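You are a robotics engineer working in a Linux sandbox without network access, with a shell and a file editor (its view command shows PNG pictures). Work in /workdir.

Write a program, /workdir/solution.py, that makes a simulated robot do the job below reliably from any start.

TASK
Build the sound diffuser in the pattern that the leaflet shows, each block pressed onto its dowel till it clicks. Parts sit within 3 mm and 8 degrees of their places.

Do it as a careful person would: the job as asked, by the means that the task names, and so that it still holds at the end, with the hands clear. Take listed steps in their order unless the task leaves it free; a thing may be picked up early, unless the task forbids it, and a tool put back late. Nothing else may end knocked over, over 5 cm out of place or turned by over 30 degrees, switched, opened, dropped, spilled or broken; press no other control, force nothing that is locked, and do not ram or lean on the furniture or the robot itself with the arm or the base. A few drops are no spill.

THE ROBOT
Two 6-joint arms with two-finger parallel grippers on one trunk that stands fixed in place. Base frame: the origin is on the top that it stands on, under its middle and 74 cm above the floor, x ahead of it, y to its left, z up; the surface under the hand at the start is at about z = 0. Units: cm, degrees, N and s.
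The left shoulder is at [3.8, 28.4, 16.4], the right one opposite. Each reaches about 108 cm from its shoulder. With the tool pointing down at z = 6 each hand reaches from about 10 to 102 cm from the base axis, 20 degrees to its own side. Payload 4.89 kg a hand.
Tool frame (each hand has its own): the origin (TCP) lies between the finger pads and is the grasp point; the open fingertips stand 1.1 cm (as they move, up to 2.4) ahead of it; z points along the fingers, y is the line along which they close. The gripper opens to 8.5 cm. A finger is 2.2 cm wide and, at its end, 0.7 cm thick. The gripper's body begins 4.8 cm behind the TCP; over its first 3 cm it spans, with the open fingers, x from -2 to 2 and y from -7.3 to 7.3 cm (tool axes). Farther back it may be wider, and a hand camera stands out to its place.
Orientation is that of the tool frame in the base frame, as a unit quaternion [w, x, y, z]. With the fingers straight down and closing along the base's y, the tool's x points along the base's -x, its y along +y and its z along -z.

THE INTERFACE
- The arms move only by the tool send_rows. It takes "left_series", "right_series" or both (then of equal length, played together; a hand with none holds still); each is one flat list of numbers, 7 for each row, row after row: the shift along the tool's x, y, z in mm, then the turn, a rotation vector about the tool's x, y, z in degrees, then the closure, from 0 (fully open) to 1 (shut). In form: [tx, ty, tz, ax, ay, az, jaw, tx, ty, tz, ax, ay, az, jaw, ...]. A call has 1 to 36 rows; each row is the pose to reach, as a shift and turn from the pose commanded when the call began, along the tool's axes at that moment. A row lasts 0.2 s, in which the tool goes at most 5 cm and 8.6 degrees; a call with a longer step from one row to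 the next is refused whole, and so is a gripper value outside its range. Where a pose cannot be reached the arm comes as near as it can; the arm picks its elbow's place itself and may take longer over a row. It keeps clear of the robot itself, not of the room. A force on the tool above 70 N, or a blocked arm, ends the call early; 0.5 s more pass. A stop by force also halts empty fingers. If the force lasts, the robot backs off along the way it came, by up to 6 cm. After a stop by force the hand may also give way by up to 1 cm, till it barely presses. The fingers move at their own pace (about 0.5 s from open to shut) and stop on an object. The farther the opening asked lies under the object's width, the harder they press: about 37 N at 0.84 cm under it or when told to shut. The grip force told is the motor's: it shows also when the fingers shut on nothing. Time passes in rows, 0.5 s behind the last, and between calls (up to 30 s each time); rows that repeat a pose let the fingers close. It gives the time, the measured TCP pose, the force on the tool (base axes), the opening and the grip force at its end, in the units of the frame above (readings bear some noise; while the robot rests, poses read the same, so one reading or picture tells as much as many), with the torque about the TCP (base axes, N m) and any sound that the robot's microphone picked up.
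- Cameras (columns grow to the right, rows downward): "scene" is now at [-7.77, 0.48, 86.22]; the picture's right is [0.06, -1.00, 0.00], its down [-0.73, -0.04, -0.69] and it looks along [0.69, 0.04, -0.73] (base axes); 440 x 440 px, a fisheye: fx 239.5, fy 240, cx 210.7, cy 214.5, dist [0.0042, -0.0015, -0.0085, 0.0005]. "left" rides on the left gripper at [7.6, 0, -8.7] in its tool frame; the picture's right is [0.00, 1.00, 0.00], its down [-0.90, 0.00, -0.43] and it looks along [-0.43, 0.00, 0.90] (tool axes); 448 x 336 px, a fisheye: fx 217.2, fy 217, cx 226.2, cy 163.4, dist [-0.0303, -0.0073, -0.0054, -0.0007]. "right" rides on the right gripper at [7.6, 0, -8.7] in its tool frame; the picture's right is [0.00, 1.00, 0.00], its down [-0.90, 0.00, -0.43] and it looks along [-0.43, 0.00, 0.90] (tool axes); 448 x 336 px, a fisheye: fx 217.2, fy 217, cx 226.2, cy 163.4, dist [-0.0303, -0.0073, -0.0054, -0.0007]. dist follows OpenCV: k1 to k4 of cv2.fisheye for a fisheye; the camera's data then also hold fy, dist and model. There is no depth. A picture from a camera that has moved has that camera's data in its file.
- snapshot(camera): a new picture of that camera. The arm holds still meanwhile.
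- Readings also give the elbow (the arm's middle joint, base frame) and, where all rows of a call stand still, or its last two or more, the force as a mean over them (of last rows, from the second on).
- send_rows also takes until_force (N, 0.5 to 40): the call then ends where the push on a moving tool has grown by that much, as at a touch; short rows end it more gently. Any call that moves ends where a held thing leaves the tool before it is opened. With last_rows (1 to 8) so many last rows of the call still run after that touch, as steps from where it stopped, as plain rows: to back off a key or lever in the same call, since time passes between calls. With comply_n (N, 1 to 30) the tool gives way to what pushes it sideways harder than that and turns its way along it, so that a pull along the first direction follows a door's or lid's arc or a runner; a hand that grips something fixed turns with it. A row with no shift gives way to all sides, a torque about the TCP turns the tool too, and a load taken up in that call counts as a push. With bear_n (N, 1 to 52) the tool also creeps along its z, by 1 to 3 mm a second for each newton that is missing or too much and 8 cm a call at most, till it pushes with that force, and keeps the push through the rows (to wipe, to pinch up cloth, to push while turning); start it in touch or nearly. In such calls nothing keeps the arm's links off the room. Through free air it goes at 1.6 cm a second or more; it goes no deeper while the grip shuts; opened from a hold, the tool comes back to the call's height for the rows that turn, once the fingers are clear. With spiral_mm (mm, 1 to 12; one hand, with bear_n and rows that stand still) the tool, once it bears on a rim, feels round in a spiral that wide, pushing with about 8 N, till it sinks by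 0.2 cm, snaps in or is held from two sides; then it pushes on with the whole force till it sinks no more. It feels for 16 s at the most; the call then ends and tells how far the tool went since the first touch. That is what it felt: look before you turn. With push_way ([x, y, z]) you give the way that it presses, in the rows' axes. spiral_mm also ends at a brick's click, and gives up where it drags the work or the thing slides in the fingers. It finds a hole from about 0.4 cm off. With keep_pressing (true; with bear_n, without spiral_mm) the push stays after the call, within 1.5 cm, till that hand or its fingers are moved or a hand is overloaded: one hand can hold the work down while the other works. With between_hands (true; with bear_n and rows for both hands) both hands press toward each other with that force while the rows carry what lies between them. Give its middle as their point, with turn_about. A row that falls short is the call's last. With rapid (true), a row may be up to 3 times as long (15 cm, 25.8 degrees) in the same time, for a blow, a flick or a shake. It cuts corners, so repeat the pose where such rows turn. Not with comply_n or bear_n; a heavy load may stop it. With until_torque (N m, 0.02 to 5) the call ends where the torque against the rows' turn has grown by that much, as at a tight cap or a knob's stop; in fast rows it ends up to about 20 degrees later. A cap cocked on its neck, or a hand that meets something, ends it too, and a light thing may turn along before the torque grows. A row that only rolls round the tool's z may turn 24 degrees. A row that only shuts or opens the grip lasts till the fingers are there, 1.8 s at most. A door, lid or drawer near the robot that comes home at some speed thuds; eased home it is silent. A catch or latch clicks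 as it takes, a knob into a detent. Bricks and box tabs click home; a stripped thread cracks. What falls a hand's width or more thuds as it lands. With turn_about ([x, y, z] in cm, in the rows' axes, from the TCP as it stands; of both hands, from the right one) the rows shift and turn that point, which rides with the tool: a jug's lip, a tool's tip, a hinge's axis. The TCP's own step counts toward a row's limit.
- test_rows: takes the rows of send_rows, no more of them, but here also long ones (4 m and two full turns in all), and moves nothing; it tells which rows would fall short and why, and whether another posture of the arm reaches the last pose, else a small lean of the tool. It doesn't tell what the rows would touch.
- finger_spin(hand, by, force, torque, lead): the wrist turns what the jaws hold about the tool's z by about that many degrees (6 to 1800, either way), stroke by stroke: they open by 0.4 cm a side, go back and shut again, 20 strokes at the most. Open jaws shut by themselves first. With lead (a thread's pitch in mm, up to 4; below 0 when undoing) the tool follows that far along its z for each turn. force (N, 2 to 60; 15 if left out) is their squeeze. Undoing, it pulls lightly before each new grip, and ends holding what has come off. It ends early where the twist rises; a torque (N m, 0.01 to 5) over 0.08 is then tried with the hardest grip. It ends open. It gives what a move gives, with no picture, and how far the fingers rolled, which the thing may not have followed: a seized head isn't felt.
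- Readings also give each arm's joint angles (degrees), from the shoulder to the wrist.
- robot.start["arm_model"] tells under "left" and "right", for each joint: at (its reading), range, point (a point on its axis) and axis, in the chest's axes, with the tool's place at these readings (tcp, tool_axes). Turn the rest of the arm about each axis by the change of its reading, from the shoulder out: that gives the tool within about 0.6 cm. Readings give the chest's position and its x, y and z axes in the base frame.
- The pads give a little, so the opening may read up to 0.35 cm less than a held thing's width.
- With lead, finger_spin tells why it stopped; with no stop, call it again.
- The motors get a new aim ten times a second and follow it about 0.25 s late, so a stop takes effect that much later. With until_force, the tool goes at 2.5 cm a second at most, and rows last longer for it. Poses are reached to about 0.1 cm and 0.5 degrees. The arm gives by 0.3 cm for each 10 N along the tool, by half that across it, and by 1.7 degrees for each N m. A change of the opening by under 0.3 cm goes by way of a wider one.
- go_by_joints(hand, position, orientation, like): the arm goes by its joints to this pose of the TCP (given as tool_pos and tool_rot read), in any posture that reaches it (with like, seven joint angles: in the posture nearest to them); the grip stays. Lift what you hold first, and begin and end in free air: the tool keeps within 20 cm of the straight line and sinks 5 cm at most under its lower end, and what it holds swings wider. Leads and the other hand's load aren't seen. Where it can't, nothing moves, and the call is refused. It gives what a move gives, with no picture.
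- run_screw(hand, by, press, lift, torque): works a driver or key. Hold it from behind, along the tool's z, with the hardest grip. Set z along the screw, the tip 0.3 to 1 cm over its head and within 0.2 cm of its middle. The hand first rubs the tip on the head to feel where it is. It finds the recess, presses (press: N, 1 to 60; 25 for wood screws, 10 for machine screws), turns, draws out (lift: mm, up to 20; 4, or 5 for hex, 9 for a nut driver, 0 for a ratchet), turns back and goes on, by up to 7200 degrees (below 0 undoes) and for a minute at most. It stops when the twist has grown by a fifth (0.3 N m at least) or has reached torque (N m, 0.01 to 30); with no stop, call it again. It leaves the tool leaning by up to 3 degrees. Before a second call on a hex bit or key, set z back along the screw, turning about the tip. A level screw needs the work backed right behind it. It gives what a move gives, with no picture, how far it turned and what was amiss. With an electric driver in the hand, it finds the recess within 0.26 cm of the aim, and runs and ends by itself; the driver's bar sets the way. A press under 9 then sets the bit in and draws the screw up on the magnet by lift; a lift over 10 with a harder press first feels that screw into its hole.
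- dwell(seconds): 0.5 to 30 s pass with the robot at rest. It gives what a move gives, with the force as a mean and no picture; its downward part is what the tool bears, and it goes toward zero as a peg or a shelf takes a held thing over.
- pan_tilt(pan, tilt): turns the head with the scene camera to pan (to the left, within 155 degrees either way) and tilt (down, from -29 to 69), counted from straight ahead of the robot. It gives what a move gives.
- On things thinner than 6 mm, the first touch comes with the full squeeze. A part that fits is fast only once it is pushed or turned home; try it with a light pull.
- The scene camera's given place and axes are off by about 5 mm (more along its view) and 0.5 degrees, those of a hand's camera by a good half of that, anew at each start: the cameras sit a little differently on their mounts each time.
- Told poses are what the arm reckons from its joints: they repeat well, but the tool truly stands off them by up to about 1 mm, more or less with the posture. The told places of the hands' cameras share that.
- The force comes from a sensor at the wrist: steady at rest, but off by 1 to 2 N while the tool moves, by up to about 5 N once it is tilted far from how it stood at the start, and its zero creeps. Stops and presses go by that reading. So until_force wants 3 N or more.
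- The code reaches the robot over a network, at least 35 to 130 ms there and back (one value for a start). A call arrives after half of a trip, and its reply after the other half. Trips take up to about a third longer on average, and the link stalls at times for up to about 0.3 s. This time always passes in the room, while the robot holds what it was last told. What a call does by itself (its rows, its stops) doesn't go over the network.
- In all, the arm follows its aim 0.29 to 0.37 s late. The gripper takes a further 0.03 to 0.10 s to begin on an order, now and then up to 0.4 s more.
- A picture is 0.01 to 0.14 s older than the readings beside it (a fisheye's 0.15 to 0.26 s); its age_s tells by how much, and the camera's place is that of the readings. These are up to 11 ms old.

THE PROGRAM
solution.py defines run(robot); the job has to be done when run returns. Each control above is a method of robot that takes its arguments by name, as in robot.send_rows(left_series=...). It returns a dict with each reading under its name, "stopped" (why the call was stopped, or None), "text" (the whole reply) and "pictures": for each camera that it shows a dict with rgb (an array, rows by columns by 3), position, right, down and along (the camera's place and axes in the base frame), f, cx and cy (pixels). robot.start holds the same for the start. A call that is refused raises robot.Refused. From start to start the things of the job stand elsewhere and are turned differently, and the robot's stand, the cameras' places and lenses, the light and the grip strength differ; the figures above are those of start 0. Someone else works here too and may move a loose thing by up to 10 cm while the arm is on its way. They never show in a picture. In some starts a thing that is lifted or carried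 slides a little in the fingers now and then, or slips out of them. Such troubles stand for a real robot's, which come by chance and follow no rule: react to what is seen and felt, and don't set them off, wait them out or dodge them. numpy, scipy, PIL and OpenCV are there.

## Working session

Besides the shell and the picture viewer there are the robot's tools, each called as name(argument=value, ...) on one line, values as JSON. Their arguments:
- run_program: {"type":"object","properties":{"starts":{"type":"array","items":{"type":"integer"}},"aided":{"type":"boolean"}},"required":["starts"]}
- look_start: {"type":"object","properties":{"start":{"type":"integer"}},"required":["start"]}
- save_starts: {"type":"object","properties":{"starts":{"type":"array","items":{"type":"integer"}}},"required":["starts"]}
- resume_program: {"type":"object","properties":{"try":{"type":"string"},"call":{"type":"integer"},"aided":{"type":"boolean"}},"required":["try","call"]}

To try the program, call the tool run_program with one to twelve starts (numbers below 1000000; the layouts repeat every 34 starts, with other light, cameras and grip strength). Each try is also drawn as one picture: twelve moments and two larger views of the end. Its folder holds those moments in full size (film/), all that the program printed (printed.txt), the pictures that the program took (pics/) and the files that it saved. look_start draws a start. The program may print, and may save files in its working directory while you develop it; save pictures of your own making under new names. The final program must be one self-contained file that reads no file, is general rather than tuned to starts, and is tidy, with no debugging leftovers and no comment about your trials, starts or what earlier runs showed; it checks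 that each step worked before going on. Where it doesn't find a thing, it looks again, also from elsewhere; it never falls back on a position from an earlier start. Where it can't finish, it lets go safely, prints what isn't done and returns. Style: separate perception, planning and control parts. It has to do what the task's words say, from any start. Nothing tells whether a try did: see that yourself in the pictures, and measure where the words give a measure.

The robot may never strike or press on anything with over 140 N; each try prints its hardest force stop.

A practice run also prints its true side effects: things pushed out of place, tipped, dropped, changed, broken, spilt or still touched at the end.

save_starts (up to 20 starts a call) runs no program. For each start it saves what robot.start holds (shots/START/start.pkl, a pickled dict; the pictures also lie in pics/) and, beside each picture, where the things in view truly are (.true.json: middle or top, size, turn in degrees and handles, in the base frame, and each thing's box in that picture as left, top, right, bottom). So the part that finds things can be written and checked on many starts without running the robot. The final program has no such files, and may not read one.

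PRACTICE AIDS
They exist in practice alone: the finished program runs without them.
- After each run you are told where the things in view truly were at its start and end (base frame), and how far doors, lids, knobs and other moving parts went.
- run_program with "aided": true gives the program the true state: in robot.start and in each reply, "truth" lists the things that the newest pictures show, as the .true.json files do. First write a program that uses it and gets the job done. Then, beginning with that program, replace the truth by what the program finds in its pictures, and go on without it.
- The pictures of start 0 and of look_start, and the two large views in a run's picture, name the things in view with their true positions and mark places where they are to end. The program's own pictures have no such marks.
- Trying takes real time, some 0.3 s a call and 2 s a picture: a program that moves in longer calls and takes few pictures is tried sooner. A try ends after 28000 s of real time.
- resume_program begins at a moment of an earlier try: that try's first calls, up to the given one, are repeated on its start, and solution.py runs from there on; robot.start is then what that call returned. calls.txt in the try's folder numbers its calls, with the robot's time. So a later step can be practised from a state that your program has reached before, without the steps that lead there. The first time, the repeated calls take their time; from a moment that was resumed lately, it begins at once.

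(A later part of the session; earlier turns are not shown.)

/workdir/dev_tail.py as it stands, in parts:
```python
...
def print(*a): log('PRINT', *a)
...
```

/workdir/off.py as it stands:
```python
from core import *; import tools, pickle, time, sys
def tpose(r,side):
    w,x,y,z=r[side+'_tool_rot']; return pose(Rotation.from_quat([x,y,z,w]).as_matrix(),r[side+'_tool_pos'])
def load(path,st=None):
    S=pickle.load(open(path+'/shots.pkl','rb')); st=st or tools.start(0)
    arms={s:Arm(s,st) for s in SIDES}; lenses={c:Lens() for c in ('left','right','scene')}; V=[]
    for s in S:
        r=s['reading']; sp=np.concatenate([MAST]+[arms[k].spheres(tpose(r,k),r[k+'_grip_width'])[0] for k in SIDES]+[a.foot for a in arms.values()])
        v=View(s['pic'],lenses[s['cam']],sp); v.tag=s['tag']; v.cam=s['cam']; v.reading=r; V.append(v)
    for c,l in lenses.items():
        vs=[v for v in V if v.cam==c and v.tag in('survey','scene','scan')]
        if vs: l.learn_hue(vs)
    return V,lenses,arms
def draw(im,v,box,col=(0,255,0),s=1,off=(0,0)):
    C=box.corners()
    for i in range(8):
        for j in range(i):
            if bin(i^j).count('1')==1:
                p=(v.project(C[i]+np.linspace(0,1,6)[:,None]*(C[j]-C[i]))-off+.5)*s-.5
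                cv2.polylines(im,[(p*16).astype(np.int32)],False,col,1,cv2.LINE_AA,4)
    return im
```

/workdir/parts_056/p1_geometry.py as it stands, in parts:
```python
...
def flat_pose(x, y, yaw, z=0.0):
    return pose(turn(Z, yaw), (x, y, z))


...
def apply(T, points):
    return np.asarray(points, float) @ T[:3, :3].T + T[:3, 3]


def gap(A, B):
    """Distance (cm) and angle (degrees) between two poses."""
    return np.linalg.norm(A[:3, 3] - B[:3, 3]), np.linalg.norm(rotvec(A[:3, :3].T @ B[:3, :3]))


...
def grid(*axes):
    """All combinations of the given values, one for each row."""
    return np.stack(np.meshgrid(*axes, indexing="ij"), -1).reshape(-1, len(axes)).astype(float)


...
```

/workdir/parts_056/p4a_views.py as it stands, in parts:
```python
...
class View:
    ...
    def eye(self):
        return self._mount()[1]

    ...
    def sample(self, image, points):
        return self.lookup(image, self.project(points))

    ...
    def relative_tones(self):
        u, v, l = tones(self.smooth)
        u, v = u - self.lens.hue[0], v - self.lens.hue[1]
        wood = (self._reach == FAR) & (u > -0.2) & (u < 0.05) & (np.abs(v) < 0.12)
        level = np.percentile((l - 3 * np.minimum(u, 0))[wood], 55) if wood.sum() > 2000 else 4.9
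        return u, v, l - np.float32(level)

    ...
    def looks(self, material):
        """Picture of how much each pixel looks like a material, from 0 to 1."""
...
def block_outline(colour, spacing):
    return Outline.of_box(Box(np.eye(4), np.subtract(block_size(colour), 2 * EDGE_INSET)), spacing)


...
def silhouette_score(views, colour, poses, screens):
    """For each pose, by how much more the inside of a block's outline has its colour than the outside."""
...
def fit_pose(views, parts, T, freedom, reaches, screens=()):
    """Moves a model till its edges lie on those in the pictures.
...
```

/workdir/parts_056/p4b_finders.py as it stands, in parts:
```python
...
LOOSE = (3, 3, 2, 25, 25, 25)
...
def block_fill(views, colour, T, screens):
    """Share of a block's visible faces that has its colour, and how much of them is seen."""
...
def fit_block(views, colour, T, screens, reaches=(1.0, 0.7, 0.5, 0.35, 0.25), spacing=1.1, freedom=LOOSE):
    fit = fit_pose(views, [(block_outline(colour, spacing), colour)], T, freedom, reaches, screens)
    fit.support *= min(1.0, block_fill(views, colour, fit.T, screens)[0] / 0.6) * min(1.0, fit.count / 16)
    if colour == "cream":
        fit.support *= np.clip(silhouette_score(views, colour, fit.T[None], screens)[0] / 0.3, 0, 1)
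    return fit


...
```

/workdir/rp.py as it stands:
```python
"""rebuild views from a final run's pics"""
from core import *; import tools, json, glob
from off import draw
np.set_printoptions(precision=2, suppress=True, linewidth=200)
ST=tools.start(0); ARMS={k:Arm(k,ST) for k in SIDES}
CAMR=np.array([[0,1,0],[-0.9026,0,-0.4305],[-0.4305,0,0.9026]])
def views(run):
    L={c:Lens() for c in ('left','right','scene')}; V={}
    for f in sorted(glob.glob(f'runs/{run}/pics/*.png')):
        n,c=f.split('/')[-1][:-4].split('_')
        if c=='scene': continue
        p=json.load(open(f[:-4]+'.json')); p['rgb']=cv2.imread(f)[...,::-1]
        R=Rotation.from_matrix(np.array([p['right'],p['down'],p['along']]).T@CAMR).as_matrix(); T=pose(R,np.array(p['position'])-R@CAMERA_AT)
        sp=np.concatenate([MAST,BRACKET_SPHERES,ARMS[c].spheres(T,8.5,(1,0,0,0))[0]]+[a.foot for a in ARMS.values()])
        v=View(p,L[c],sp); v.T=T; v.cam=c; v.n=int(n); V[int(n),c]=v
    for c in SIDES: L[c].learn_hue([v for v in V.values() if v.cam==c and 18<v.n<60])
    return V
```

```bash
cd /workdir && cat > t81.py <<'EOF'
import cv2,glob,numpy as np,sys
run=sys.argv[1]; ns=[int(x) for x in sys.argv[2].split(',')]
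ims=[]
for n in ns:
    f=[g for g in glob.glob(f'runs/{run}/pics/{n:03d}_*.png') if 'scene' not in g][0]
    im=cv2.imread(f); cv2.putText(im,f.split('/')[-1],(5,15),0,0.5,(0,255,255),1); ims.append(im)
while len(ims)%3: ims.append(ims[0]*0)
cv2.imwrite('/tmp/m.png',np.vstack([np.hstack(ims[i:i+3]) for i in range(0,len(ims),3)]))
EOF
python t81.py 057_start667 25,35,107,109,119,138,164,159,458; cat parts/p4b_finders.py
```

```text
# ======================================================================================
# Perception: finding the things
# ======================================================================================
FLAT = (30, 30, 1e-3, 1e-3, 1e-3, 30)  # freedom of a thing that stands flat on the desk
LOOSE = (3, 3, 2, 25, 25, 25)
MOUNT_SPREAD = np.array([0.3, 0.3, 0.5, 0.005, 0.005, 0.005])  # how far a hand camera may sit off its told place


def plane(xs, ys, z):
    return grid(xs, ys, [z]).reshape(len(xs), len(ys), 3)


def frame_parts(world):
    parts = [(Outline.of_box(Box(pose(p=(0, 0, RIM_TOP / 2)), FRAME_SIZE), 1.2, top_only=True), None)]
    for colour in COLOURS:
        boxes = [Box(seat(cell, c), block_size(c)) for cell, c in world.placed.items() if c == colour]
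        if boxes:
            parts.append((join([Outline.of_box(box, 0.7, top_only=True) for box in boxes]), colour))
    free = [Outline.of_dowel(cell) for cell in CELLS if cell not in world.placed]
    return parts + ([(join(free), "dowel")] if free else [])


def join(outlines):
    return Outline(*(np.concatenate([getattr(o, name) for o in outlines]) for name in ("points", "first", "second")))


class Shrunk(Box):
    """A box that doesn't hide its own edges."""

    def hides(self, eye, points, grow=0.0):
        return super().hides(eye, points + 0.35 * unit(eye - points), -0.03)


def fit_frame(views, world, T, reaches, others=()):
    def screens(frame):
        return [Shrunk(box.T, 2 * box.half) for box in world.placed_boxes(frame)] + world.loose + list(others)

    return fit_pose(views, frame_parts(world), T, FLAT, reaches, screens)


def calibrate_lenses(views, world):
    """Finds how the cameras sit from pictures of the bare frame; gives the frame's pose, or None if they disagree."""
    marks = np.concatenate([[(*PITCH * cell_offset(cell), DOWEL_EDGE) for cell in CELLS],
                            CORNERS[1::2] * FRAME_SIZE * (0.5, 0.5, 1)])
    sightings = []
    for view in views:
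        if view.sees(apply(world.frame, marks)).mean() > 0.7:
            fit = max((fit_pose([view], frame_parts(world), world.frame @ pose(p=start), (3, 3, 1.5, 1.5, 1.5, 10),
                                (0.6, 0.45, 0.3, 0.2, 0.15)) for start in (0 * X, *0.6 * compass(6))), key=lambda fit: fit.support)
            seen = marks[view.sees(apply(fit.T, marks))]
            if fit.support > 0.6:
                sightings.append((view, seen, view.project(apply(fit.T, seen))))
    lenses = list(dict.fromkeys(view.lens for view in views))
    if any(sum(view.lens is lens for view, _, _ in sightings) < 2 for lens in lenses):
        return None

    def misfits(unknowns):
        for lens, error in zip(lenses, unknowns[3:].reshape(-1, 6)):
            lens.error = error * MOUNT_SPREAD
        frame = world.frame @ flat_pose(*unknowns[:3])
        pixels = [(view.project(apply(frame, seen)) - found).ravel() for view, seen, found in sightings]
        return np.concatenate([np.concatenate(pixels) / 0.7, unknowns[3:]])

    best = least_squares(misfits, np.zeros(3 + 6 * len(lenses)), loss="soft_l1").x
    if np.sqrt(np.mean(misfits(best) ** 2)) < 1.5:
        return world.frame @ flat_pose(*best[:3])
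    misfits(0 * best)
    return None


def track_frame(view, world, others=()):
    """The frame's pose from one picture, or None where it isn't about where it was."""
    fit = fit_frame([view], world, world.frame, (0.6, 0.45, 0.3, 0.2, 0.15), others)
    rivals = [fit_frame([view], world, fit.T @ pose(p=PITCH * way), (0.15,), others).support for way in compass(4)]
    return fit.T if fit.count > 40 and fit.support > max(0.5, *rivals) and gap(fit.T, world.frame)[0] < 1.5 else None


def search_frame(views, world, xs=(5, 62), ys=(-42, 42)):
    """Finds the frame by its dowels and the blocks that already sit on it."""
    step = 0.3
    xs, ys = np.arange(xs[0] - 10, xs[1] + 10, step), np.arange(ys[0] - 10, ys[1] + 10, step)
    maps = {None: ndimage.gaussian_filter(ndimage.maximum_filter(
        agreement(views, "dowel", plane(xs, ys, DOWEL_EDGE))[0], 2), 0.7)}
    maps[None] -= ndimage.uniform_filter(maps[None], 9)
    for colour in set(world.placed.values()):
        top = agreement(views, colour, plane(xs, ys, PLATE_TOP + HEIGHTS[colour]))[0]
        maps[colour] = ndimage.uniform_filter(top, 15) - 0.5 * ndimage.uniform_filter(top, 25)
    border, found = int(10 / step), []
    for yaw in np.arange(0, 360 if world.placed else 180, 2.0):
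        score = 0
        for cell in CELLS:
            i, j = border + np.round(turn(Z, yaw)[:2, :2] @ cell_offset(cell) * PITCH / step).astype(int)
            score = score + maps[world.placed.get(cell)][i:i + len(xs) - 2 * border, j:j + len(ys) - 2 * border]
        i, j = np.unravel_index(score.argmax(), score.shape)
        found.append((score[i, j], xs[border + i], ys[border + j], yaw))
    best = max(found)
    reverse = [max(trial for trial in found if 90 < abs(trial[3] - best[3]) < 270)] if world.placed else []
    poses = [flat_pose(*trial[1:]) for trial in (best, *reverse)]
    fit = max((fit_frame(best_views(views, T[:3, 3] + 3 * Z, [], 8), world, T, (0.6, 0.5, 0.4, 0.3)) for T in poses),
              key=lambda fit: fit.support)
    if not world.placed and hanger_lead(views, fit.T, world.loose) < 0:
        fit.T = fit.T @ flat_pose(0, 0, 180)
    return fit


def hanger_lead(views, frame, screens):
    """By how much more the frame's +y side shows the brass hanger than its other side."""
    spots = apply(HANGER.T, grid([-1.7, -1, 1, 1.7], [-0.7, 0, 0.7], [0.5]))
    sides = [agreement(views, "brass", apply(frame @ flat_pose(0, 0, yaw), spots), screens)[0].mean() for yaw in (0, 180)]
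    return sides[0] - sides[1]


def sheet_pose(x, y, yaw):
    return flat_pose(x, y, yaw - 90) @ pose(turn(X, SHEET_SLOPE))


def search_sheet(views):
    """Finds the leaflet by its large dark pictures, each with bare paper round it. A legible chart settles it."""
    middles, halves = (np.pad(part, ((0, 0), (0, 1)))[:, None] for part in np.split(np.array(PRINTS), 2, axis=1))
    spread = grid(np.linspace(-1, 1, 4), np.linspace(-1, 1, 4), [0])
    ring = spread[np.abs(spread).max(1) == 1]
    points = middles + np.concatenate([0.7 * halves * spread, (halves + 0.8) * ring], 1)

    def scan(middle, steps, counts):
        trials = middle + grid(*[step * np.arange(-n, n + 1) for step, n in zip(steps, counts)])
        yaws, which = np.unique(trials[:, 2], return_inverse=True)
        turned = np.array([apply(sheet_pose(0, 0, yaw), points) for yaw in yaws])[which]
        ink = agreement(views, "ink", turned + (trials * (1, 1, 0))[:, None, None], doubt=0.05)[0]
        return trials, ink[..., :len(spread)].mean((1, 2)) - ink[..., len(spread):].mean((1, 2))

    (places, merits), likeliest_sheet = scan((55, 0, 0), (1.5, 1.5, 5), (10, 26, 3)), None
    for _ in range(3):
        place = places[merits.argmax()]
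        merits[np.abs(places[:, 1] - place[1]) < 8] = -1
        trials, scores = scan(place, (0.4, 0.4, 1), (4, 4, 4))
        sheet = sheet_pose(*trials[scores.argmax()])
        if any(read_chart(view, sheet, []) for view in views):
            return sheet
        if likeliest_sheet is None and scores.max() > 0.24:
            likeliest_sheet = sheet
    return likeliest_sheet


def read_chart(view, sheet, screens):
    """The pattern from the leaflet's view from above, or None where this picture leaves a doubt."""
    middles = np.array([(*CHART_PITCH * cell_offset(cell), 0) for cell in CELLS])
    half = CHART_PITCH * np.array([2, 1.5]) + 0.6
    border = np.concatenate([grid(np.linspace(-0.9, 0.9, 8) * half[0], [-half[1], half[1]], [0]),
                             grid([-half[0], half[0]], np.linspace(-0.9, 0.9, 6) * half[1], [0])])
    outward = 0.4 * np.sign(border) * np.isclose(np.abs(border), (*half, 1))
    places = grid(CHART_AT[0] + np.arange(-1.6, 1.7, 0.15), CHART_AT[1] + np.arange(-1.6, 1.7, 0.15), [0])[:, None]

    def colours(points):
        return view.sample(view.smooth, apply(sheet, points))

    contrast = tones(colours(places + border + outward))[2] - tones(colours(places + border - outward))[2]
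    place = places[np.minimum(contrast, 1).mean(1).argmax()]
    patches = place + middles[:, None] + grid([-0.5, 0, 0.5], [-0.5, 0, 0.5], [0])
    if np.minimum(contrast, 1).mean(1).max() < 0.6 or view.sees(apply(sheet, patches), screens).mean(1).min() < 1:
        return None
    paper = np.median(colours(place + border + 1.5 * outward), 0)
    u, v, l = (a - b for a, b in zip(tones(np.median(colours(patches), 1)), tones(paper)))
    names = np.where(u < -0.3, "orange", np.where(u + v > 0.3, "blue", np.where(l > np.median(l[np.abs(u) < 0.15]), "cream", "black")))
    if any((names == colour).sum() != EACH for colour in COLOURS) or l[names == "cream"].min() < l[names == "black"].max() + 0.2:
        return None
    hanger = grid([-0.8, 0.8], half[1] + np.array([0.5, 1.1]), [0])
    for way in (1, -1):
        if tones(colours(place + way * hanger))[1].mean() < tones(paper)[1] - 0.25:
            return dict(zip(CELLS, (str(name) for name in names[::way])))
    return None


def search_desk(views):
    """y of the desk's right and left edges."""
    ys = np.arange(-90, 90, 0.5)
    wood = np.median(agreement(views, "desk", plane(np.arange(10, 70, 1.5), ys, 0), doubt=0.05)[0], 0)
    rise, span = np.correlate(wood, np.repeat([-1, 1], 12), "same"), int(DESK_WIDTH / 0.5)
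    right = ys[(rise[:-span] - rise[span:]).argmax()]
    return right, right + DESK_WIDTH


def search_boards(views, world):
    xs, ys = np.arange(0, 75, 0.5), np.arange(-75, 75, 0.5)
    points = plane(xs, ys, BOARD_SIZE[2])
    evidence = agreement(views, "board", points)[0] - agreement(views, "desk", points)[0]
    evidence[(world.frame_boxes()[0].distance(points) < 0.5) | (points[..., 1] < world.desk[0])] = -0.5
    local, boards = plane(np.arange(-24, 24.1, 0.5), np.arange(-24, 24.1, 0.5), 0), []
    for _ in range(2):
        found = []
        for yaw in np.arange(-90, 90, 3.0):
            kernel = Box(flat_pose(0, 0, yaw), (*BOARD_SIZE[:2], 9)).distance(local) < 0
            score = cv2.filter2D(evidence, -1, kernel / kernel.sum(), borderType=cv2.BORDER_CONSTANT)
            i, j = np.unravel_index(score.argmax(), score.shape)
            found.append((score[i, j], xs[i], ys[j], yaw))
        if max(found)[0] > 0.15:
            boards.append(Box(flat_pose(*max(found)[1:], BOARD_SIZE[2] / 2), BOARD_SIZE))
            evidence[boards[-1].distance(points) < 1] = -0.5
    return boards


@functools.lru_cache(maxsize=None)
def resting_turns(colour):
    """Ways in which a block may stand, lie or lean."""
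    turns = [turn(Z, yaw) for yaw in range(0, 90, 10)]
    turns += [turn(Z, way) @ turn(X, 18) @ turn(Z, yaw) for way in range(0, 360, 45) for yaw in range(0, 90, 22)]
    turns += [turn(Z, yaw) @ turn(X, pitch) @ turn(Z, roll) for yaw in range(0, 180, 12)
              for pitch, roll in ((90, 0), (90, 18), (90, -18), (74, 0), (106, 0), (56, 0), (124, 0))]
    return np.array(turns)


def settled(block, world):
    """A fitted pose made level, and set on the desk or a board, where it nearly is so."""
    flat = world.laid_flat(block)
    distance, angle = gap(flat, block.T)
    if angle > 3.5:
        return block.T
    return flat if distance < 0.45 else pose(flat[:3, :3], block.centre)


def steadiness(colour, T, supports):
    """1 for a pose in which a block is borne on all sides, less where it would hover, fall over or sink in."""
    outline = apply(T, block_outline(colour, 1.1).points)
    gaps = np.min([outline[:, 2]] + [box.distance(outline) for box in supports], axis=0)
    borne = (outline[gaps < 0.55] - T[:3, 3]) @ compass(8).T
    if gaps.min() < -0.7:
        return 0.72 if gaps.min() > -1.2 else 0.4
    return 1.0 if borne.max(0, initial=-9).min() > -0.3 else 0.72


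def block_fill(views, colour, T, screens):
    """Share of a block's visible faces that has its colour, and how much of them is seen."""
    normals = np.repeat(np.concatenate([np.eye(3), -np.eye(3)]), 8, axis=0)
    spots = np.where(normals != 0, normals, np.tile(0.6 * CORNERS, (6, 1))) * np.array(block_size(colour)) / 2
    points, normals = apply(T, spots), normals @ T[:3, :3].T
    total, seen, whole = 0.0, 1e-3, 1e-2
    for view in views:
        facing = -(unit(points - view.eye) * normals).sum(-1)
        weight = counted_faces(colour, [normals], [facing - 0.2])[0] * facing
        whole += weight.sum()
        weight = weight * view.sees(points, screens, before_robot=colour in UNLIKE_ROBOT)
        total, seen = total + weight @ view.sample(view.looks(colour), points), seen + weight.sum()
    return total / seen, seen / whole


def fit_block(views, colour, T, screens, reaches=(1.0, 0.7, 0.5, 0.35, 0.25), spacing=1.1, freedom=LOOSE):
    fit = fit_pose(views, [(block_outline(colour, spacing), colour)], T, freedom, reaches, screens)
    fit.support *= min(1.0, block_fill(views, colour, fit.T, screens)[0] / 0.6) * min(1.0, fit.count / 16)
    if colour == "cream":
        fit.support *= np.clip(silhouette_score(views, colour, fit.T[None], screens)[0] / 0.3, 0, 1)
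    return fit


def likeliest(fits, colour, supports):
    return max(fits, key=lambda fit: fit.support * steadiness(colour, fit.T, supports))


def refit_block(views, colour, T, screens, supports):
    """Fits a block from a pose that is nearly right; the squat ones may rest on another face than was thought."""
    turns = [np.eye(3)] + ([turn(X, 90), turn(Y, 90)] if abs(HEIGHTS[colour] - WIDTH) < 2 else [])
    reaches, plumb = (0.8, 0.6, 0.4, 0.3, 0.25), np.abs(T[2, :3]) > 0.99999
    fits = [fit_block(views, colour, T @ pose(R), screens, reaches, 0.7) for R in turns]
    fits[0].support += 0.02
    if plumb.any():  # one that rested level most likely still does
        fits.append(fit_block(views, colour, T, screens, reaches, 0.7, np.where([*plumb, *~plumb], 0.2, LOOSE)))
        fits[-1].support += 0.06
    return likeliest(fits, colour, supports)


def locate_block(views, colour, point, screens, supports):
    """The best pose for a block of this colour round a point."""
    turns = resting_turns(colour)
    rise = np.abs(turns[:, 2]) @ (np.array(block_size(colour)) / 2)
    floor = max(0.0, point[2] - 3.6)
    poses = np.tile(np.eye(4), (len(turns), 1, 1))
    poses[:, :3, :3], poses[:, :2, 3], poses[:, 2, 3] = turns, point[:2], rise + floor + 0.4
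    for step, keep in ((1.3, 40), (0.6, 14), (0.3, 6)):
        moves = np.concatenate([grid([-step, 0, step], [-step, 0, step], [0]), grid([0], [0], [-0.5, 0.6])])
        trials = np.repeat(poses[:, None], len(moves), 1)
        trials[..., :3, 3] += moves
        scores = silhouette_score(views[:5], colour, trials.reshape(-1, 4, 4), screens).reshape(len(poses), -1)
        order = np.argsort(-scores.max(1))[:keep]
        poses = trials[order, scores.argmax(1)[order]]
        if scores.max() < 0.12:
            return Fit(poses[0], 0.0, 0)
    if colour == "cream":
        upright = [flat_pose(*xy, yaw, floor + 2) for xy in (poses[0, :2, 3], point[:2]) for yaw in (0, 30, 60)]
        poses = np.concatenate([poses[:4], upright])
    fit = likeliest([fit_block(views, colour, T, screens) for T in poses], colour, supports)
    return refit_block(views, colour, fit.T, screens, supports) if fit.support > 0.2 else fit


def could_rest(block, world, screens):
    """Whether a block may truly be there: on the desk or on something, and inside nothing."""
    things = screens + world.frame_boxes() + world.leaflet_boxes()[1:]
    core, lowest = apply(block.T, 0.5 * CORNERS * block.half), block.corners()[:, 2].min()
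    outline = apply(block.T, block_outline(block.colour, 1.1).points)
    borne = lowest < BOARD_SIZE[2] + 0.9 or any(box.distance(outline).min() < 0.7 for box in things)
    return (borne and lowest > -0.9 and world.on_desk(block.centre, -0.5)
            and all(box.distance(core).min() > 0 for box in things))


def colour_peaks(views, world, colour, region):
    """Places where the views agree on a block's colour, best first."""
    xs, ys = (np.arange(*span, 0.75) for span in region)
    layers = [(xs, ys, 3.5)]
    if world.frame is not None:
        over_frame = [axis[np.abs(axis - middle) < 15] for axis, middle in zip((xs, ys), world.frame[:2, 3])]
        tallest = max((HEIGHTS[placed] for placed in world.placed.values()), default=1.2)
        layers += [(*over_frame, z) for z in np.arange(6, tallest + 6, 2.5) if min(map(len, over_frame))]
    peaks = []
    for layer in layers:
        points = plane(*layer)
        filled = agreement(views, colour, points, world.leaflet_boxes()[:1])[0]
        score = ndimage.uniform_filter(filled, 4) - (0.7 * ndimage.uniform_filter(filled, 14) if colour == "cream" else 0)
        score = ndimage.gaussian_filter(score, 1.2) * world.on_desk(points, 0.5)
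        for box in world.screens() + world.leaflet_boxes()[1:]:
            score[box.distance(points) < 0.8] = 0
        high = (score == ndimage.maximum_filter(score, 5)) & (score > (0.1 if colour == "cream" else 0.3))
        peaks += [(value - 0.01 * point[2], *point) for value, point in zip(score[high], points[high])]
    return [np.array(peak[1:]) for peak in sorted(peaks, reverse=True)]


def search_blocks(views, world, colour, fixtures, region=((3, 80), (-76, 76))):
    """Blocks of one colour besides those that the world knows, best first; fixtures are the robot's fixed spheres."""
    def clear_of_robot(point):
        return (np.linalg.norm(fixtures[:, :3] - point, axis=1) > fixtures[:, 3] + 1.5).all()

    found = []
    for point in list(filter(clear_of_robot, colour_peaks(views, world, colour, region)))[:9]:
        screens = world.screens() + found
        near = best_views(views, point, screens, 7)
        if near and all(block.distance(point) > 0.8 for block in found):
            supports = screens + world.boards + world.frame_boxes()
            fit = locate_block(near, colour, point, screens, supports)
            block = Block(colour, fit.T, fit.support * steadiness(colour, fit.T, supports) * min(1, 0.4 + 0.3 * len(near)), near)
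            if fit.support > 0.42 and clear_of_robot(block.centre) and could_rest(block, world, screens):
                block.T = settled(block, world)
                if block.T[2, 2] < 0:
                    block.turn_ends()
                found.append(block)
    return sorted(found, key=lambda block: -block.support)


def shows_edges(view, block, screens):
    """Whether a picture shows a block's edges at its place, whatever the shade does to its colour."""
    fit = fit_pose([view], [(block_outline(block.colour, 0.7), block.colour)], block.T, LOOSE, (0.5, 0.3, 0.25), screens)
    return fit.count >= 24 and fit.support > 0.8 and gap(fit.T, block.T)[0] < 0.5


def seems_gone(view, block, screens):
    """Whether a picture shows the block's place well, but not the block."""
    fill, seen = block_fill([view], block.colour, block.T, screens)
    if seen < 0.7 or np.linalg.norm(view.eye - block.centre) > 36 or angle_between(view.eye - block.centre, Z) > 50:
        return False
    fit = fit_block([view], block.colour, block.T, screens, (0.7, 0.5, 0.3))
    misfit = fit.count >= 16 and (fit.support < 0.3 or gap(fit.T, block.T)[0] > 1.3)
    return (fill < 0.2 or misfit) and not shows_edges(view, block, screens)


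def hole_contrast(view, block, end, screens):
    """By how much the middle of an end face (+1 or -1) is darker than the ring round it; None if not seen well."""
    face = block.T @ pose(p=(0, 0, end * block.half[2]))
    ring = compass(12)
    middles = grid(np.arange(-0.3, 0.31, 0.1), np.arange(-0.3, 0.31, 0.1), [0])[:, None]
    to_eye = view.eye - face[:3, 3]
    if (angle_between(to_eye, end * face[:3, 2]) > 58 or np.linalg.norm(to_eye) > 27
            or not view.sees(apply(face, ring), screens).all()):
        return None
    light = np.log(view.smooth.mean(-1) + 4)
    inner, outer = (view.sample(light, apply(face, middles + radius * ring)) for radius in (0.22, 0.85))
    return float((np.percentile(outer, 20, axis=1) - inner.mean(1)).max())


def fit_held(view, colour, T):
    """Fits the block in the fingers, where it can only slide along the pads or swing about the line between them."""
    def fit_from(start, swing, reaches):
        return fit_pose([view], [(block_outline(colour, 0.35), colour)], start, (0.6, 0.06, 0.6, 0.6, swing, 0.6), reaches)

    best = fit_from(T, 0.6, (0.35, 0.25, 0.15, 0.1))
    for swing, pitches, lead in ((0.6, [0], 0.02), (6, [-14, 0, 14], 0.1)):
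        if best.support < 0.8:
            fits = [fit_from(T @ pose(turn(Y, pitch), (x, 0, z)), swing, (0.8, 0.6, 0.4, 0.25, 0.15, 0.1))
                    for x, z, pitch in grid([-0.7, 0, 0.7], [-1.2, -0.4, 0.4], pitches)]
            rivals = [fit for fit in fits if fit.support > best.support + lead and fit.count > 0.7 * best.count
                      and gap(fit.T, T)[0] < 2.2]
            best = max(rivals, key=lambda fit: fit.support, default=best)
    return best
```

View /tmp/m.png

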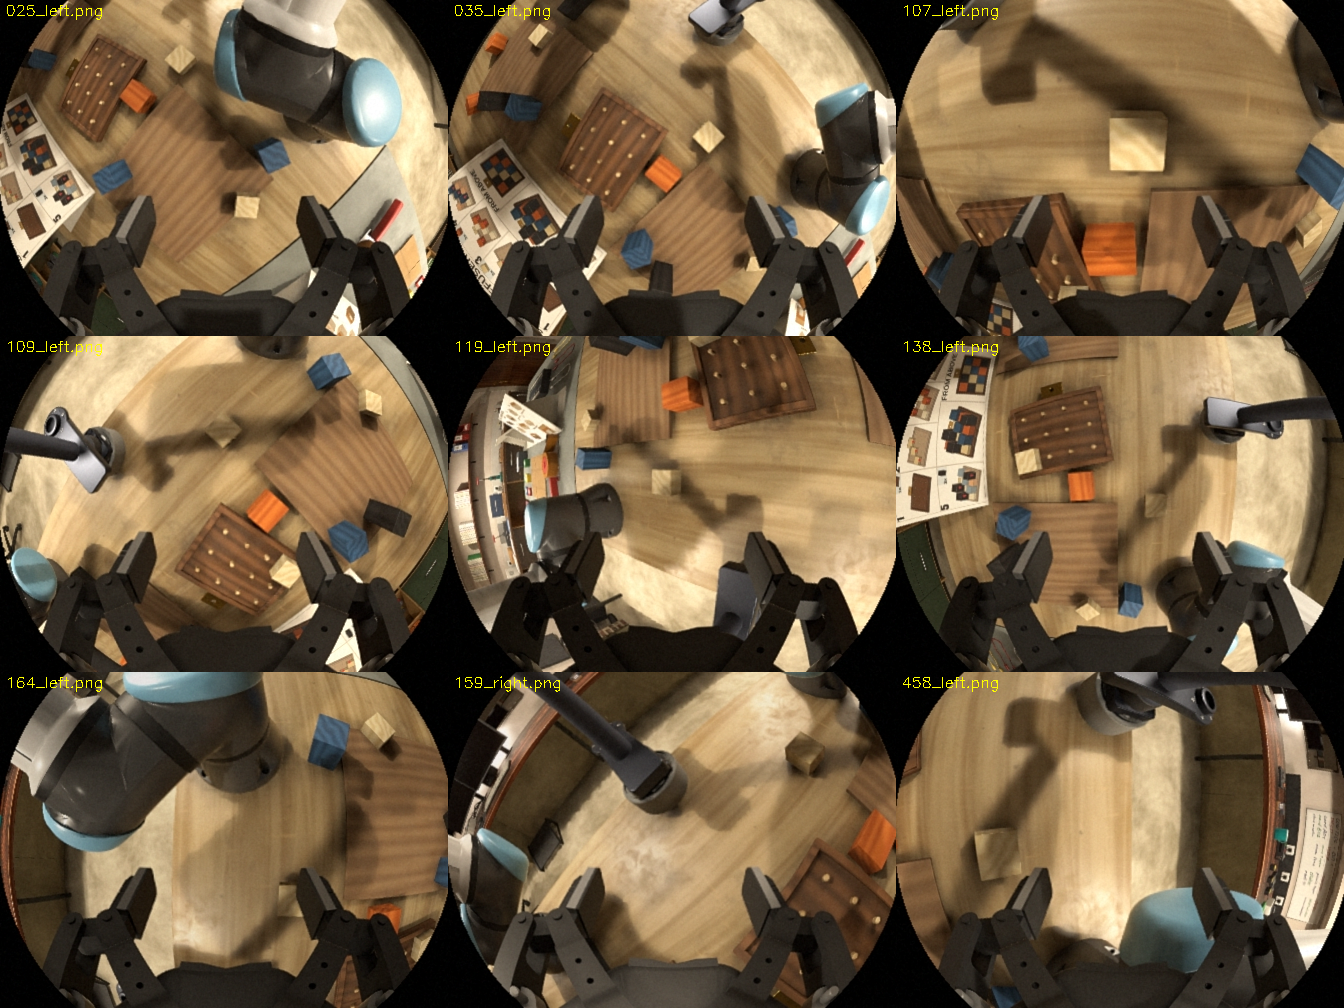

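```bash
cd /workdir && cat parts/p4a_views.py
```

```text
# ======================================================================================
# Perception: pictures, colours and edges
# ======================================================================================
def soft(x, width):
    """A soft test for x > 0."""
    return 0.5 + 0.5 * np.tanh(x / (2 * width))


def tones(rgb):
    """Log ratios green / red and blue / green, and log brightness; shade changes only the last."""
    log = np.log(rgb + 4)
    return log[..., 1] - log[..., 0], log[..., 2] - log[..., 1], np.log(rgb.mean(-1) + 4)


LOOKS = {  # how much a pixel looks like each material, from its tones relative to those of the desk
    "cream": lambda u, v, l: soft(u - 0.36 * v - 0.012 * l - 0.013, 0.008) * soft(0.19 - np.abs(v + 0.04), 0.025) * soft(l + 0.9, 0.1),
    "orange": lambda u, v, l: soft(-u - 0.35 * v - 0.36, 0.04) * soft(-v - 0.05, 0.04) * soft(-u - 0.17, 0.03),
    "blue": lambda u, v, l: soft(u - 0.23, 0.04) * soft(v - 0.33, 0.05) * soft(0.3 - l, 0.1),
    "black": lambda u, v, l: soft(v + 0.5 * u - 0.25 * l - 0.33, 0.035) * soft(0.62 - u - v, 0.05) * soft(-0.25 - l, 0.1),
    "desk": lambda u, v, l: soft(0.05 - np.abs(u - 0.3 * v), 0.01) * soft(0.14 - np.abs(v), 0.03) * soft(l + 1, 0.1),
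    "board": lambda u, v, l: soft(0.3 * v - u - 0.045, 0.012) * soft(u + 0.2, 0.02) * soft(0.14 - np.abs(v), 0.03),
    "ink": lambda u, v, l: np.clip(0.1 - l / 2.5, 0, 1),
    "brass": lambda u, v, l: soft(u - v - 0.25, 0.05) * soft(u + 0.22, 0.04),
}
UNLIKE_ROBOT = ("cream", "orange")
CLIPPED = 248  # a channel that is brighter may be cut off


class Lens:
    """What is learnt about one camera: how it sits on its mount, and the desk's hue in its pictures."""

    def __init__(self):
        self.error = np.zeros(6)  # shift (cm) and turn (radians), in the camera's axes
        self.hue = (-0.19, -0.34)
        self.overexposed = False  # whether red and green are cut off on much of the desk

    def learn_hue(self, views):
        if not views:
            return
        spots = grid(np.arange(8, 70, 1.5), np.arange(-50, 50, 1.5), [0])
        rgb = np.concatenate([view.sample(view.smooth, spots)[view.sees(spots)] for view in views])
        peak = rgb.max(1)
        self.overexposed = (peak > CLIPPED).mean() > 0.3
        u, v, _ = tones(rgb[peak <= max(CLIPPED, np.percentile(peak, 5))] if self.overexposed else rgb)
        wood = (np.abs(u - np.median(u)) < 0.2) & (np.abs(v - np.median(v)) < 0.2)
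        desk = wood & (np.abs(u - np.percentile(u[wood], 68)) < 0.03)
        self.hue = (float(np.median(u[desk])), float(np.median(v[desk])))


FAR = 255


class View:
    """One fisheye picture, with the places where the robot itself is in the way."""

    def __init__(self, picture, lens, robot_spheres):
        self.lens = lens
        self.rgb = np.asarray(picture["rgb"], np.float32)
        self.smooth = cv2.GaussianBlur(self.rgb, (0, 0), 0.8)
        self._position = np.array(picture["position"], float)
        self._axes = np.array([picture["right"], picture["down"], picture["along"]], float)
        self._focal = np.array([picture["f"], picture.get("fy", picture["f"])])
        self._middle = np.array([picture["cx"], picture["cy"]])
        self._dist = np.array(picture["dist"], float)
        self._mounted, self._looks = (None,), {}
        self._reach = self._clear_reach(robot_spheres)

    def _mount(self):
        error = self.lens.error
        if self._mounted[0] is not error:
            axes = Rotation.from_rotvec(error[3:]).as_matrix().T @ self._axes
            self._mounted = error, self._position + error[:3] @ self._axes, axes
        return self._mounted

    @property
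    def eye(self):
        return self._mount()[1]

    @property
    def axes(self):
        return self._mount()[2]

    def project(self, points):
        q = (points - self.eye) @ self.axes.T
        radius = np.hypot(q[..., 0], q[..., 1]) + 1e-9
        angle = np.arctan2(radius, q[..., 2])
        a, k = np.minimum(angle, 1.4) ** 2, self._dist
        bent = angle * (1 + a * (k[0] + a * (k[1] + a * (k[2] + a * k[3]))))
        return q[..., :2] * (bent / radius)[..., None] * self._focal + self._middle

    def _clear_reach(self, spheres):
        """For each pixel, how far it sees before the robot is in the way: FAR if it isn't, 0 outside the lens circle."""
        reach, lens = np.full(self.rgb.shape[:2], FAR, np.uint8), np.zeros(self.rgb.shape[:2], np.uint8)
        cv2.circle(lens, tuple(int(c) for c in self._middle), int(0.96 * self._focal[0]), 1, -1)
        lens[[0, 1, -2, -1]], lens[:, [0, 1, -2, -1]] = 0, 0
        offsets = spheres[:, :3] - self.eye
        distance = np.linalg.norm(offsets, axis=1)
        ahead = (distance > 1.3 * spheres[:, 3]) & (offsets @ self.axes[2] > 0.1 * distance)
        sizes = 1.1 * self._focal[0] * np.arcsin(spheres[ahead, 3] / distance[ahead]) + 2
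        discs = np.column_stack([(distance - spheres[:, 3])[ahead], self.project(spheres[ahead, :3]), sizes]).astype(int)
        for near, column, row, size in sorted(discs.tolist(), reverse=True):
            cv2.circle(reach, (column, row), size, near, -1)
        return reach * lens

    @staticmethod
    def lookup(image, pixels, how=cv2.INTER_LINEAR):
        flat = pixels.reshape(-1, 2).astype(np.float32)
        padded = np.concatenate([flat, np.zeros((1024 - len(flat) % 1024, 2), np.float32)]).reshape(-1, 1024, 2)
        values = cv2.remap(image, padded, None, how).reshape((-1,) + image.shape[2:])
        return values[:len(flat)].reshape(pixels.shape[:-1] + image.shape[2:])

    def sample(self, image, points):
        return self.lookup(image, self.project(points))

    def sees(self, points, screens=(), pixels=None, before_robot=False):
        """Whether each point is in sight; one with the robot behind it counts only if that is asked for."""
        reach = self.lookup(self._reach, self.project(points) if pixels is None else pixels, cv2.INTER_NEAREST)
        seen = reach > np.linalg.norm(points - self.eye, axis=-1) if before_robot else reach == FAR
        for box in screens:
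            seen &= ~box.hides(self.eye, points, 0.15)
        return seen

    def relative_tones(self):
        u, v, l = tones(self.smooth)
        u, v = u - self.lens.hue[0], v - self.lens.hue[1]
        wood = (self._reach == FAR) & (u > -0.2) & (u < 0.05) & (np.abs(v) < 0.12)
        level = np.percentile((l - 3 * np.minimum(u, 0))[wood], 55) if wood.sum() > 2000 else 4.9
        return u, v, l - np.float32(level)

    def _brighter_than_around(self, blur, window):
        channel = self.rgb[..., 2 if self.lens.overexposed else 1]
        around = cv2.medianBlur(channel.astype(np.uint8), int(window) | 1)
        return np.log(cv2.GaussianBlur(channel, (0, 0), blur) + 10) - np.log(around + np.float32(10))

    def looks(self, material):
        """Picture of how much each pixel looks like a material, from 0 to 1."""
        key = material, self.lens.hue
        if key not in self._looks:
            if material == "dowel":
                likeness = np.clip(self._brighter_than_around(1.2, 15) / 0.35, 0, 1)
            else:
                likeness = LOOKS[material](*self.relative_tones())
            if material == "cream":
                glare = soft(self.smooth[..., 0] - CLIPPED, 2) * soft(self.smooth[..., 1] - 228, 4)
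                window = np.clip(2.8 * WIDTH * self._focal[0] / max(self.eye[2] - 3, 1), 21, 201)
                likeness = np.maximum(likeness, glare) * (0.25 + 0.75 * soft(self._brighter_than_around(1.2, window) - 0.14, 0.03))
            self._looks[key] = likeness.astype(np.float32)
        return self._looks[key]


def agreement(views, material, points, screens=(), doubt=0.5):
    """How much points look like a material, as a mean over the views that see them; and in how many views."""
    total, count = np.zeros(points.shape[:-1]), np.zeros(points.shape[:-1])
    for view in views:
        pixels = view.project(points)
        rays = unit(points - view.eye)
        weight = view.sees(points, screens, pixels) * np.clip(-2.5 * rays[..., 2] - 0.9, 0.05, 1)
        total += weight * view.lookup(view.looks(material), pixels)
        count += weight
    return total / (count + doubt), count


def best_views(views, point, screens, most):
    """The nearest views that show a point."""
    around = point + 1.5 * CORNERS
    seeing = [view for view in views if view.sees(around, screens).mean() > 0.4]
    return sorted(seeing, key=lambda view: np.linalg.norm(view.eye - point))[:most]


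def screens_between(screens, eye, centre, radius):
    """Those of the screens that stand near the line of sight."""
    line = eye + np.linspace(0, 1, 24)[:, None] * (centre - eye)
    return [box for box in screens if box.distance(line).min() < radius]


@dataclass
class Outline:
    """Points on the edges of a rigid thing, each with the normals of the two faces that meet there."""
    points: np.ndarray
    first: np.ndarray
    second: np.ndarray

    @staticmethod
    def of_box(box, spacing, top_only=False):
        rows = []
        for along in range(2 if top_only else 3):
            a, b = (1 - along, 2) if along < 2 else (0, 1)
            n = max(2, int(round(2 * box.half[along] / spacing)))
            for s, t, share in grid([-1, 1], [1] if top_only else [-1, 1], (np.arange(n) + 0.5) / n):
                first, second = s * np.eye(3)[a], t * np.eye(3)[b]
                rows.append(((first + second + 0.9 * (2 * share - 1) * np.eye(3)[along]) * box.half, first, second))
        points, first, second = (np.array(column) for column in zip(*rows))
        return Outline(apply(box.T, points), first @ box.T[:3, :3].T, second @ box.T[:3, :3].T)

    @staticmethod
    def of_dowel(cell):
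        out = compass(12)
        return Outline((*PITCH * cell_offset(cell), DOWEL_EDGE) + DOWEL_RADIUS * out, out, np.tile(Z, (len(out), 1)))

    def sight(self, T, eye):
        """Points, lines of sight, the way across each edge, and the two face normals, for one pose or many."""
        back = np.swapaxes(T[..., :3, :3], -1, -2)
        points, first, second = self.points @ back + T[..., None, :3, 3], self.first @ back, self.second @ back
        rays = unit(points - eye)
        facing = -(rays * first).sum(-1), -(rays * second).sum(-1)
        across = unit(facing[0][..., None] * second - facing[1][..., None] * first)
        return points, across, (first, second), facing


@functools.lru_cache(maxsize=None)
def block_outline(colour, spacing):
    return Outline.of_box(Box(np.eye(4), np.subtract(block_size(colour), 2 * EDGE_INSET)), spacing)


def counted_faces(colour, normals, facing):
    """Faces that show their colour: the pale blocks differ from the desk only where lit from above."""
    return [(f > 0) & ((n[..., 2] > 0.7) | (colour != "cream")) for n, f in zip(normals, facing)]


def silhouette_score(views, colour, poses, screens):
    """For each pose, by how much more the inside of a block's outline has its colour than the outside."""
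    outline = block_outline(colour, 2.3)
    total, count = np.zeros(len(poses)), np.zeros(len(poses))
    for view in views:
        points, across, normals, facing = outline.sight(poses, view.eye)
        first, second = counted_faces(colour, normals, facing)
        which, edge = np.nonzero(first ^ second)
        points, outward = points[which, edge], across[which, edge] * np.where(first[which, edge], 0.55, -0.55)[:, None]
        near = screens_between(screens, view.eye, poses[0, :3, 3], 7)
        seen = view.sees(points, near, before_robot=colour in UNLIKE_ROBOT)
        looks = view.looks(colour)
        step = view.sample(looks, points - outward) - 0.8 * view.sample(looks, points + outward)
        total += np.bincount(which, seen * step, len(poses))
        count += np.bincount(which, seen, len(poses))
    return total / (count + 3)


def match_edges(view, outline, T, reach, screens, colour):
    """Looks across each visible edge for the step in the picture; gives points, ways across, offsets and trust."""
    points, across, normals, facing = outline.sight(T, view.eye)
    most, least = np.maximum(*facing), np.minimum(*facing)
    rim = least < 0
    usable = (most > 0.12) & (rim | (least > 0.2))
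    if colour == "dowel":
        usable &= facing[0] < 0.15
    usable[usable] = view.sees(points[usable], screens, before_robot=colour != "black")
    points, rim = points[usable], rim[usable]
    across = across[usable] * np.where(facing[0] > facing[1], 1, -1)[usable, None]
    pixel = np.linalg.norm(points - view.eye, axis=1) / 217
    if not len(points):
        return points, across, pixel, pixel, pixel
    n = int(np.ceil(2 * max(reach / pixel.mean(), 1.5))) + 4
    steps = np.arange(-n, n + 1) / 2
    pixels = view.project(points[:, None] + (steps * pixel[:, None])[..., None] * across[:, None])
    rgb = view.lookup(view.smooth, pixels)
    mean = ndimage.uniform_filter1d(rgb, 9, axis=1) + 12
    change = (rgb[:, 3:] - rgb[:, :-3]) / (mean[:, 3:] + mean[:, :-3]) * 2
    light = change.mean(-1)
    plain = np.linalg.norm(rgb[:, 3:] - rgb[:, :-3], axis=-1)
    strength = np.sqrt(light ** 2 + 3 * ((change - light[..., None]) ** 2).sum(-1))
    middles = (steps[3:] + steps[:-3]) / 2
    merit = strength / (strength + 0.12) * np.exp(-0.5 * (middles / (0.4 * n)) ** 2)
    if colour == "dowel":
        merit *= light < 0
    elif colour in ("orange", "blue", "black"):
        looks = view.lookup(view.looks(colour), pixels)
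        inner = ndimage.shift(looks, (0, 3), order=0, mode="nearest")[:, :-3]
        outer = ndimage.shift(looks, (0, -3), order=0, mode="nearest")[:, 3:]
        merit *= 0.25 + inner * np.where(rim[:, None], 1 - 0.7 * outer, outer)
    peak = np.zeros_like(plain, bool)
    peak[:, 1:-1] = (plain[:, 1:-1] >= plain[:, :-2]) & (plain[:, 1:-1] > plain[:, 2:])
    best = np.clip((merit * peak).argmax(1), 1, len(middles) - 2)
    rows = np.arange(len(points))
    before, at, after = (plain[rows, best + k] for k in (-1, 0, 1))
    fine = np.clip(0.5 * (after - before) / np.maximum(2 * at - before - after, 1e-6), -1, 1)
    offset = (middles[best] + fine / 2) * pixel
    found = (merit * peak)[rows, best] > 0
    return points, across, offset, found * soft(strength[rows, best] - 0.045, 0.012) * soft(at - 4, 1), pixel


@dataclass
class Fit:
    T: np.ndarray
    support: float  # share of the visible edge points that lie on an edge in the pictures
    count: int


def fit_pose(views, parts, T, freedom, reaches, screens=()):
    """Moves a model till its edges lie on those in the pictures.

    parts lists (outline, colour); freedom says how far the pose may stray along (cm) and about (degrees) its own
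    axes; screens is a list of boxes or gives one for a pose.
    """
    spread = np.concatenate([freedom[:3], np.radians(freedom[3:])])
    start, support, count = T, 0.0, 0
    radius = max(np.linalg.norm(outline.points, axis=1).max() for outline, _ in parts) + 1
    for reach in reaches:
        boxes = screens(T) if callable(screens) else screens
        rows = []
        for view in views:
            near = screens_between(boxes, view.eye, T[:3, 3], radius)
            for outline, colour in parts:
                points, across, offset, trust, pixel = match_edges(view, outline, T, reach, near, colour)
                levers = np.cross(points - T[:3, 3], across)
                rows.append(np.column_stack([across @ T[:3, :3], levers @ T[:3, :3], offset, trust, pixel]))
        rows = np.concatenate(rows) if rows else np.zeros((0, 1))
        if len(rows) < 6:
            return Fit(T, 0.0, len(rows))
        J, (offset, trust, pixel) = rows[:, :-3], rows[:, -3:].T
        D = inverse(start) @ T
        strayed = np.concatenate([D[:3, 3], np.radians(rotvec(D[:3, :3]))])
        step = np.zeros(6)
        for scale in (0.6, 0.35, 0.2, 0.2):
            misfit = (offset - J @ step) / np.maximum(scale * reach, 0.6 * pixel)
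            weight = trust / (1 + misfit ** 2) / (0.04 + 0.8 * pixel) ** 2
            step = np.linalg.solve(J.T @ (weight[:, None] * J) + np.diag(spread ** -2.0),
                                   J.T @ (weight * offset) - strayed / spread ** 2)
        T = T @ pose(Rotation.from_rotvec(step[3:]).as_matrix(), step[:3])
        support, count = float(np.mean(trust * (np.abs(offset - J @ step) < 0.05 + 0.7 * pixel))), len(rows)
    return Fit(T, support, count)
```

```bash
cd /workdir && cat > t82.py <<'EOF'
from rp import *
V=views('057_start667')
print({c:(v.lens.hue,v.lens.overexposed) for (n,c),v in V.items()})
T=flat_pose(19.1,15.5,91,1.5)
ims=[]
for k in [(25,'left'),(35,'left'),(107,'left'),(109,'left'),(119,'left'),(458,'left')]+[k for k in V if k[0]>520 and np.linalg.norm(V[k].eye[:2]-(19,15.5))<14 and V[k].eye[2]<30][:6]:
    v=V[k]
    f=fit_pose([v],[(block_outline('cream',0.7),'cream')],T,LOOSE,(0.8,0.6,0.4,0.3,0.25),[])
    g=fit_block([v],'cream',T,[],(0.8,0.6,0.4,0.3,0.25),0.7)
    top=apply(f.T,grid([-1,0,1],[-1,0,1],[1.5]))
    u,vv,l=(v.sample(a,top).mean() for a in v.relative_tones())
    print(k,v.eye.round(0),'edge',round(f.support,2),f.count,np.round(gap(f.T,T),2),'block',round(g.support,2),'fill',np.round(block_fill([v],'cream',f.T,[]),2),'sil',silhouette_score([v],'cream',f.T[None],[]).round(2),'uvl',np.round([u,vv,l],3),'test',round(u-0.36*vv-0.012*l-0.013,3),v.sample(v.smooth,top).mean(0))
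    im=np.hstack([v.rgb[...,::-1].astype(np.uint8),cv2.cvtColor((255*v.looks('cream')).astype(np.uint8),cv2.COLOR_GRAY2BGR)]); ims.append(im)
cv2.imwrite('/tmp/m.png',np.vstack([ims[i] for i in (1,2,3,5)]))
EOF
python t82.py; sed -n 98,112p runs/057_start667/calls.txt
```

```text
{'left': ((-0.2355632781982422, -0.4288516044616699), np.False_), 'right': ((-0.23215222358703613, -0.415486216545105), np.False_)}
(25, 'left') [22. 31. 44.] edge 0.94 28 [0.31 2.39] block 0.94 fill [0.93 1.  ] sil [0.55] uvl [0.07 0.07 0.27] test 0.03 [206.09 174.17 120.34]
(35, 'left') [22.  9. 44.] edge 1.0 12 [0.27 0.81] block 0.75 fill [0.91 1.  ] sil [0.57] uvl [0.08 0.08 0.46] test 0.035 [234.08 200.48 140.42]
(107, 'left') [11. 16. 19.] edge 0.4 38 [ 1.07 11.88] block 0.13 fill [0.57 1.  ] sil [0.1] uvl [0.05 0.04 0.29] test 0.025 [207.86 174.1  117.31]
(109, 'left') [19. 16. 39.] edge 0.28 24 [ 0.46 24.39] block 0.02 fill [0.26 1.  ] sil [0.05] uvl [0.02 0.02 0.07] test -0.004 [185.31 148.68  98.  ]
(119, 'left') [19. -8. 31.] edge 0.25 29 [ 1.34 17.68] block 0.05 fill [0.3 1. ] sil [0.11] uvl [0.03 0.05 0.12] test 0.001 [181.16 147.19  99.12]
(458, 'left') [17. 14. 24.] edge 0.2 12 [ 1.22 11.4 ] block 0.02 fill [0.25 1.  ] sil [0.1] uvl [0.02 0.01 0.14] test 0.0 [159.82 127.91  82.9 ]
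(595, 'right') [ 7. 19. 19.] edge 0.53 28 [ 0.62 18.05] block 0.13 fill [0.46 1.  ] sil [0.09] uvl [ 0.01 -0.01  0.2 ] test -0.0 [186.04 148.36  95.42]
(602, 'right') [ 8. 18. 23.] edge 0.26 28 [ 0.99 24.49] block 0.0 fill [0.14 1.  ] sil [-0.14] uvl [-0.03 -0.09 -0.43] test -0.005 [96.72 73.58 42.96]
(660, 'left') [30. 11. 21.] edge 0.19 28 [0.73 8.61] block 0.01 fill [0.17 1.  ] sil [0.06] uvl [-0.    0.   -0.16] test -0.013 [138.89 109.19  70.26]
(666, 'left') [30. 14. 26.] edge 0.17 36 [0.98 7.71] block 0.02 fill [0.41 1.  ] sil [0.06] uvl [ 0.02  0.03 -0.04] test -0.003 [151.66 121.87  80.75]
(670, 'left') [29. 18.  7.] edge 0.0 0 [0. 0.] block 0.0 fill [0. 0.] sil [0.] uvl [0. 0. 0.] test -0.013 [0. 0. 0.]
(705, 'left') [29.  7. 26.] edge 0.21 33 [0.45 4.46] block 0.0 fill [0.15 0.75] sil [0.01] uvl [ 0.   -0.01 -0.12] test -0.008 [133.88 105.44  66.97]
98 181.6 s send_rows
99 181.7 s snapshot
100 183.6 s send_rows
101 183.7 s snapshot
102 186.0 s send_rows
103 186.0 s snapshot
104 188.3 s send_rows
105 188.4 s snapshot
106 190.3 s send_rows
107 190.4 s snapshot
108 192.3 s send_rows
109 192.3 s snapshot
110 195.8 s send_rows
111 199.1 s send_rows
112 199.1 s snapshot
```

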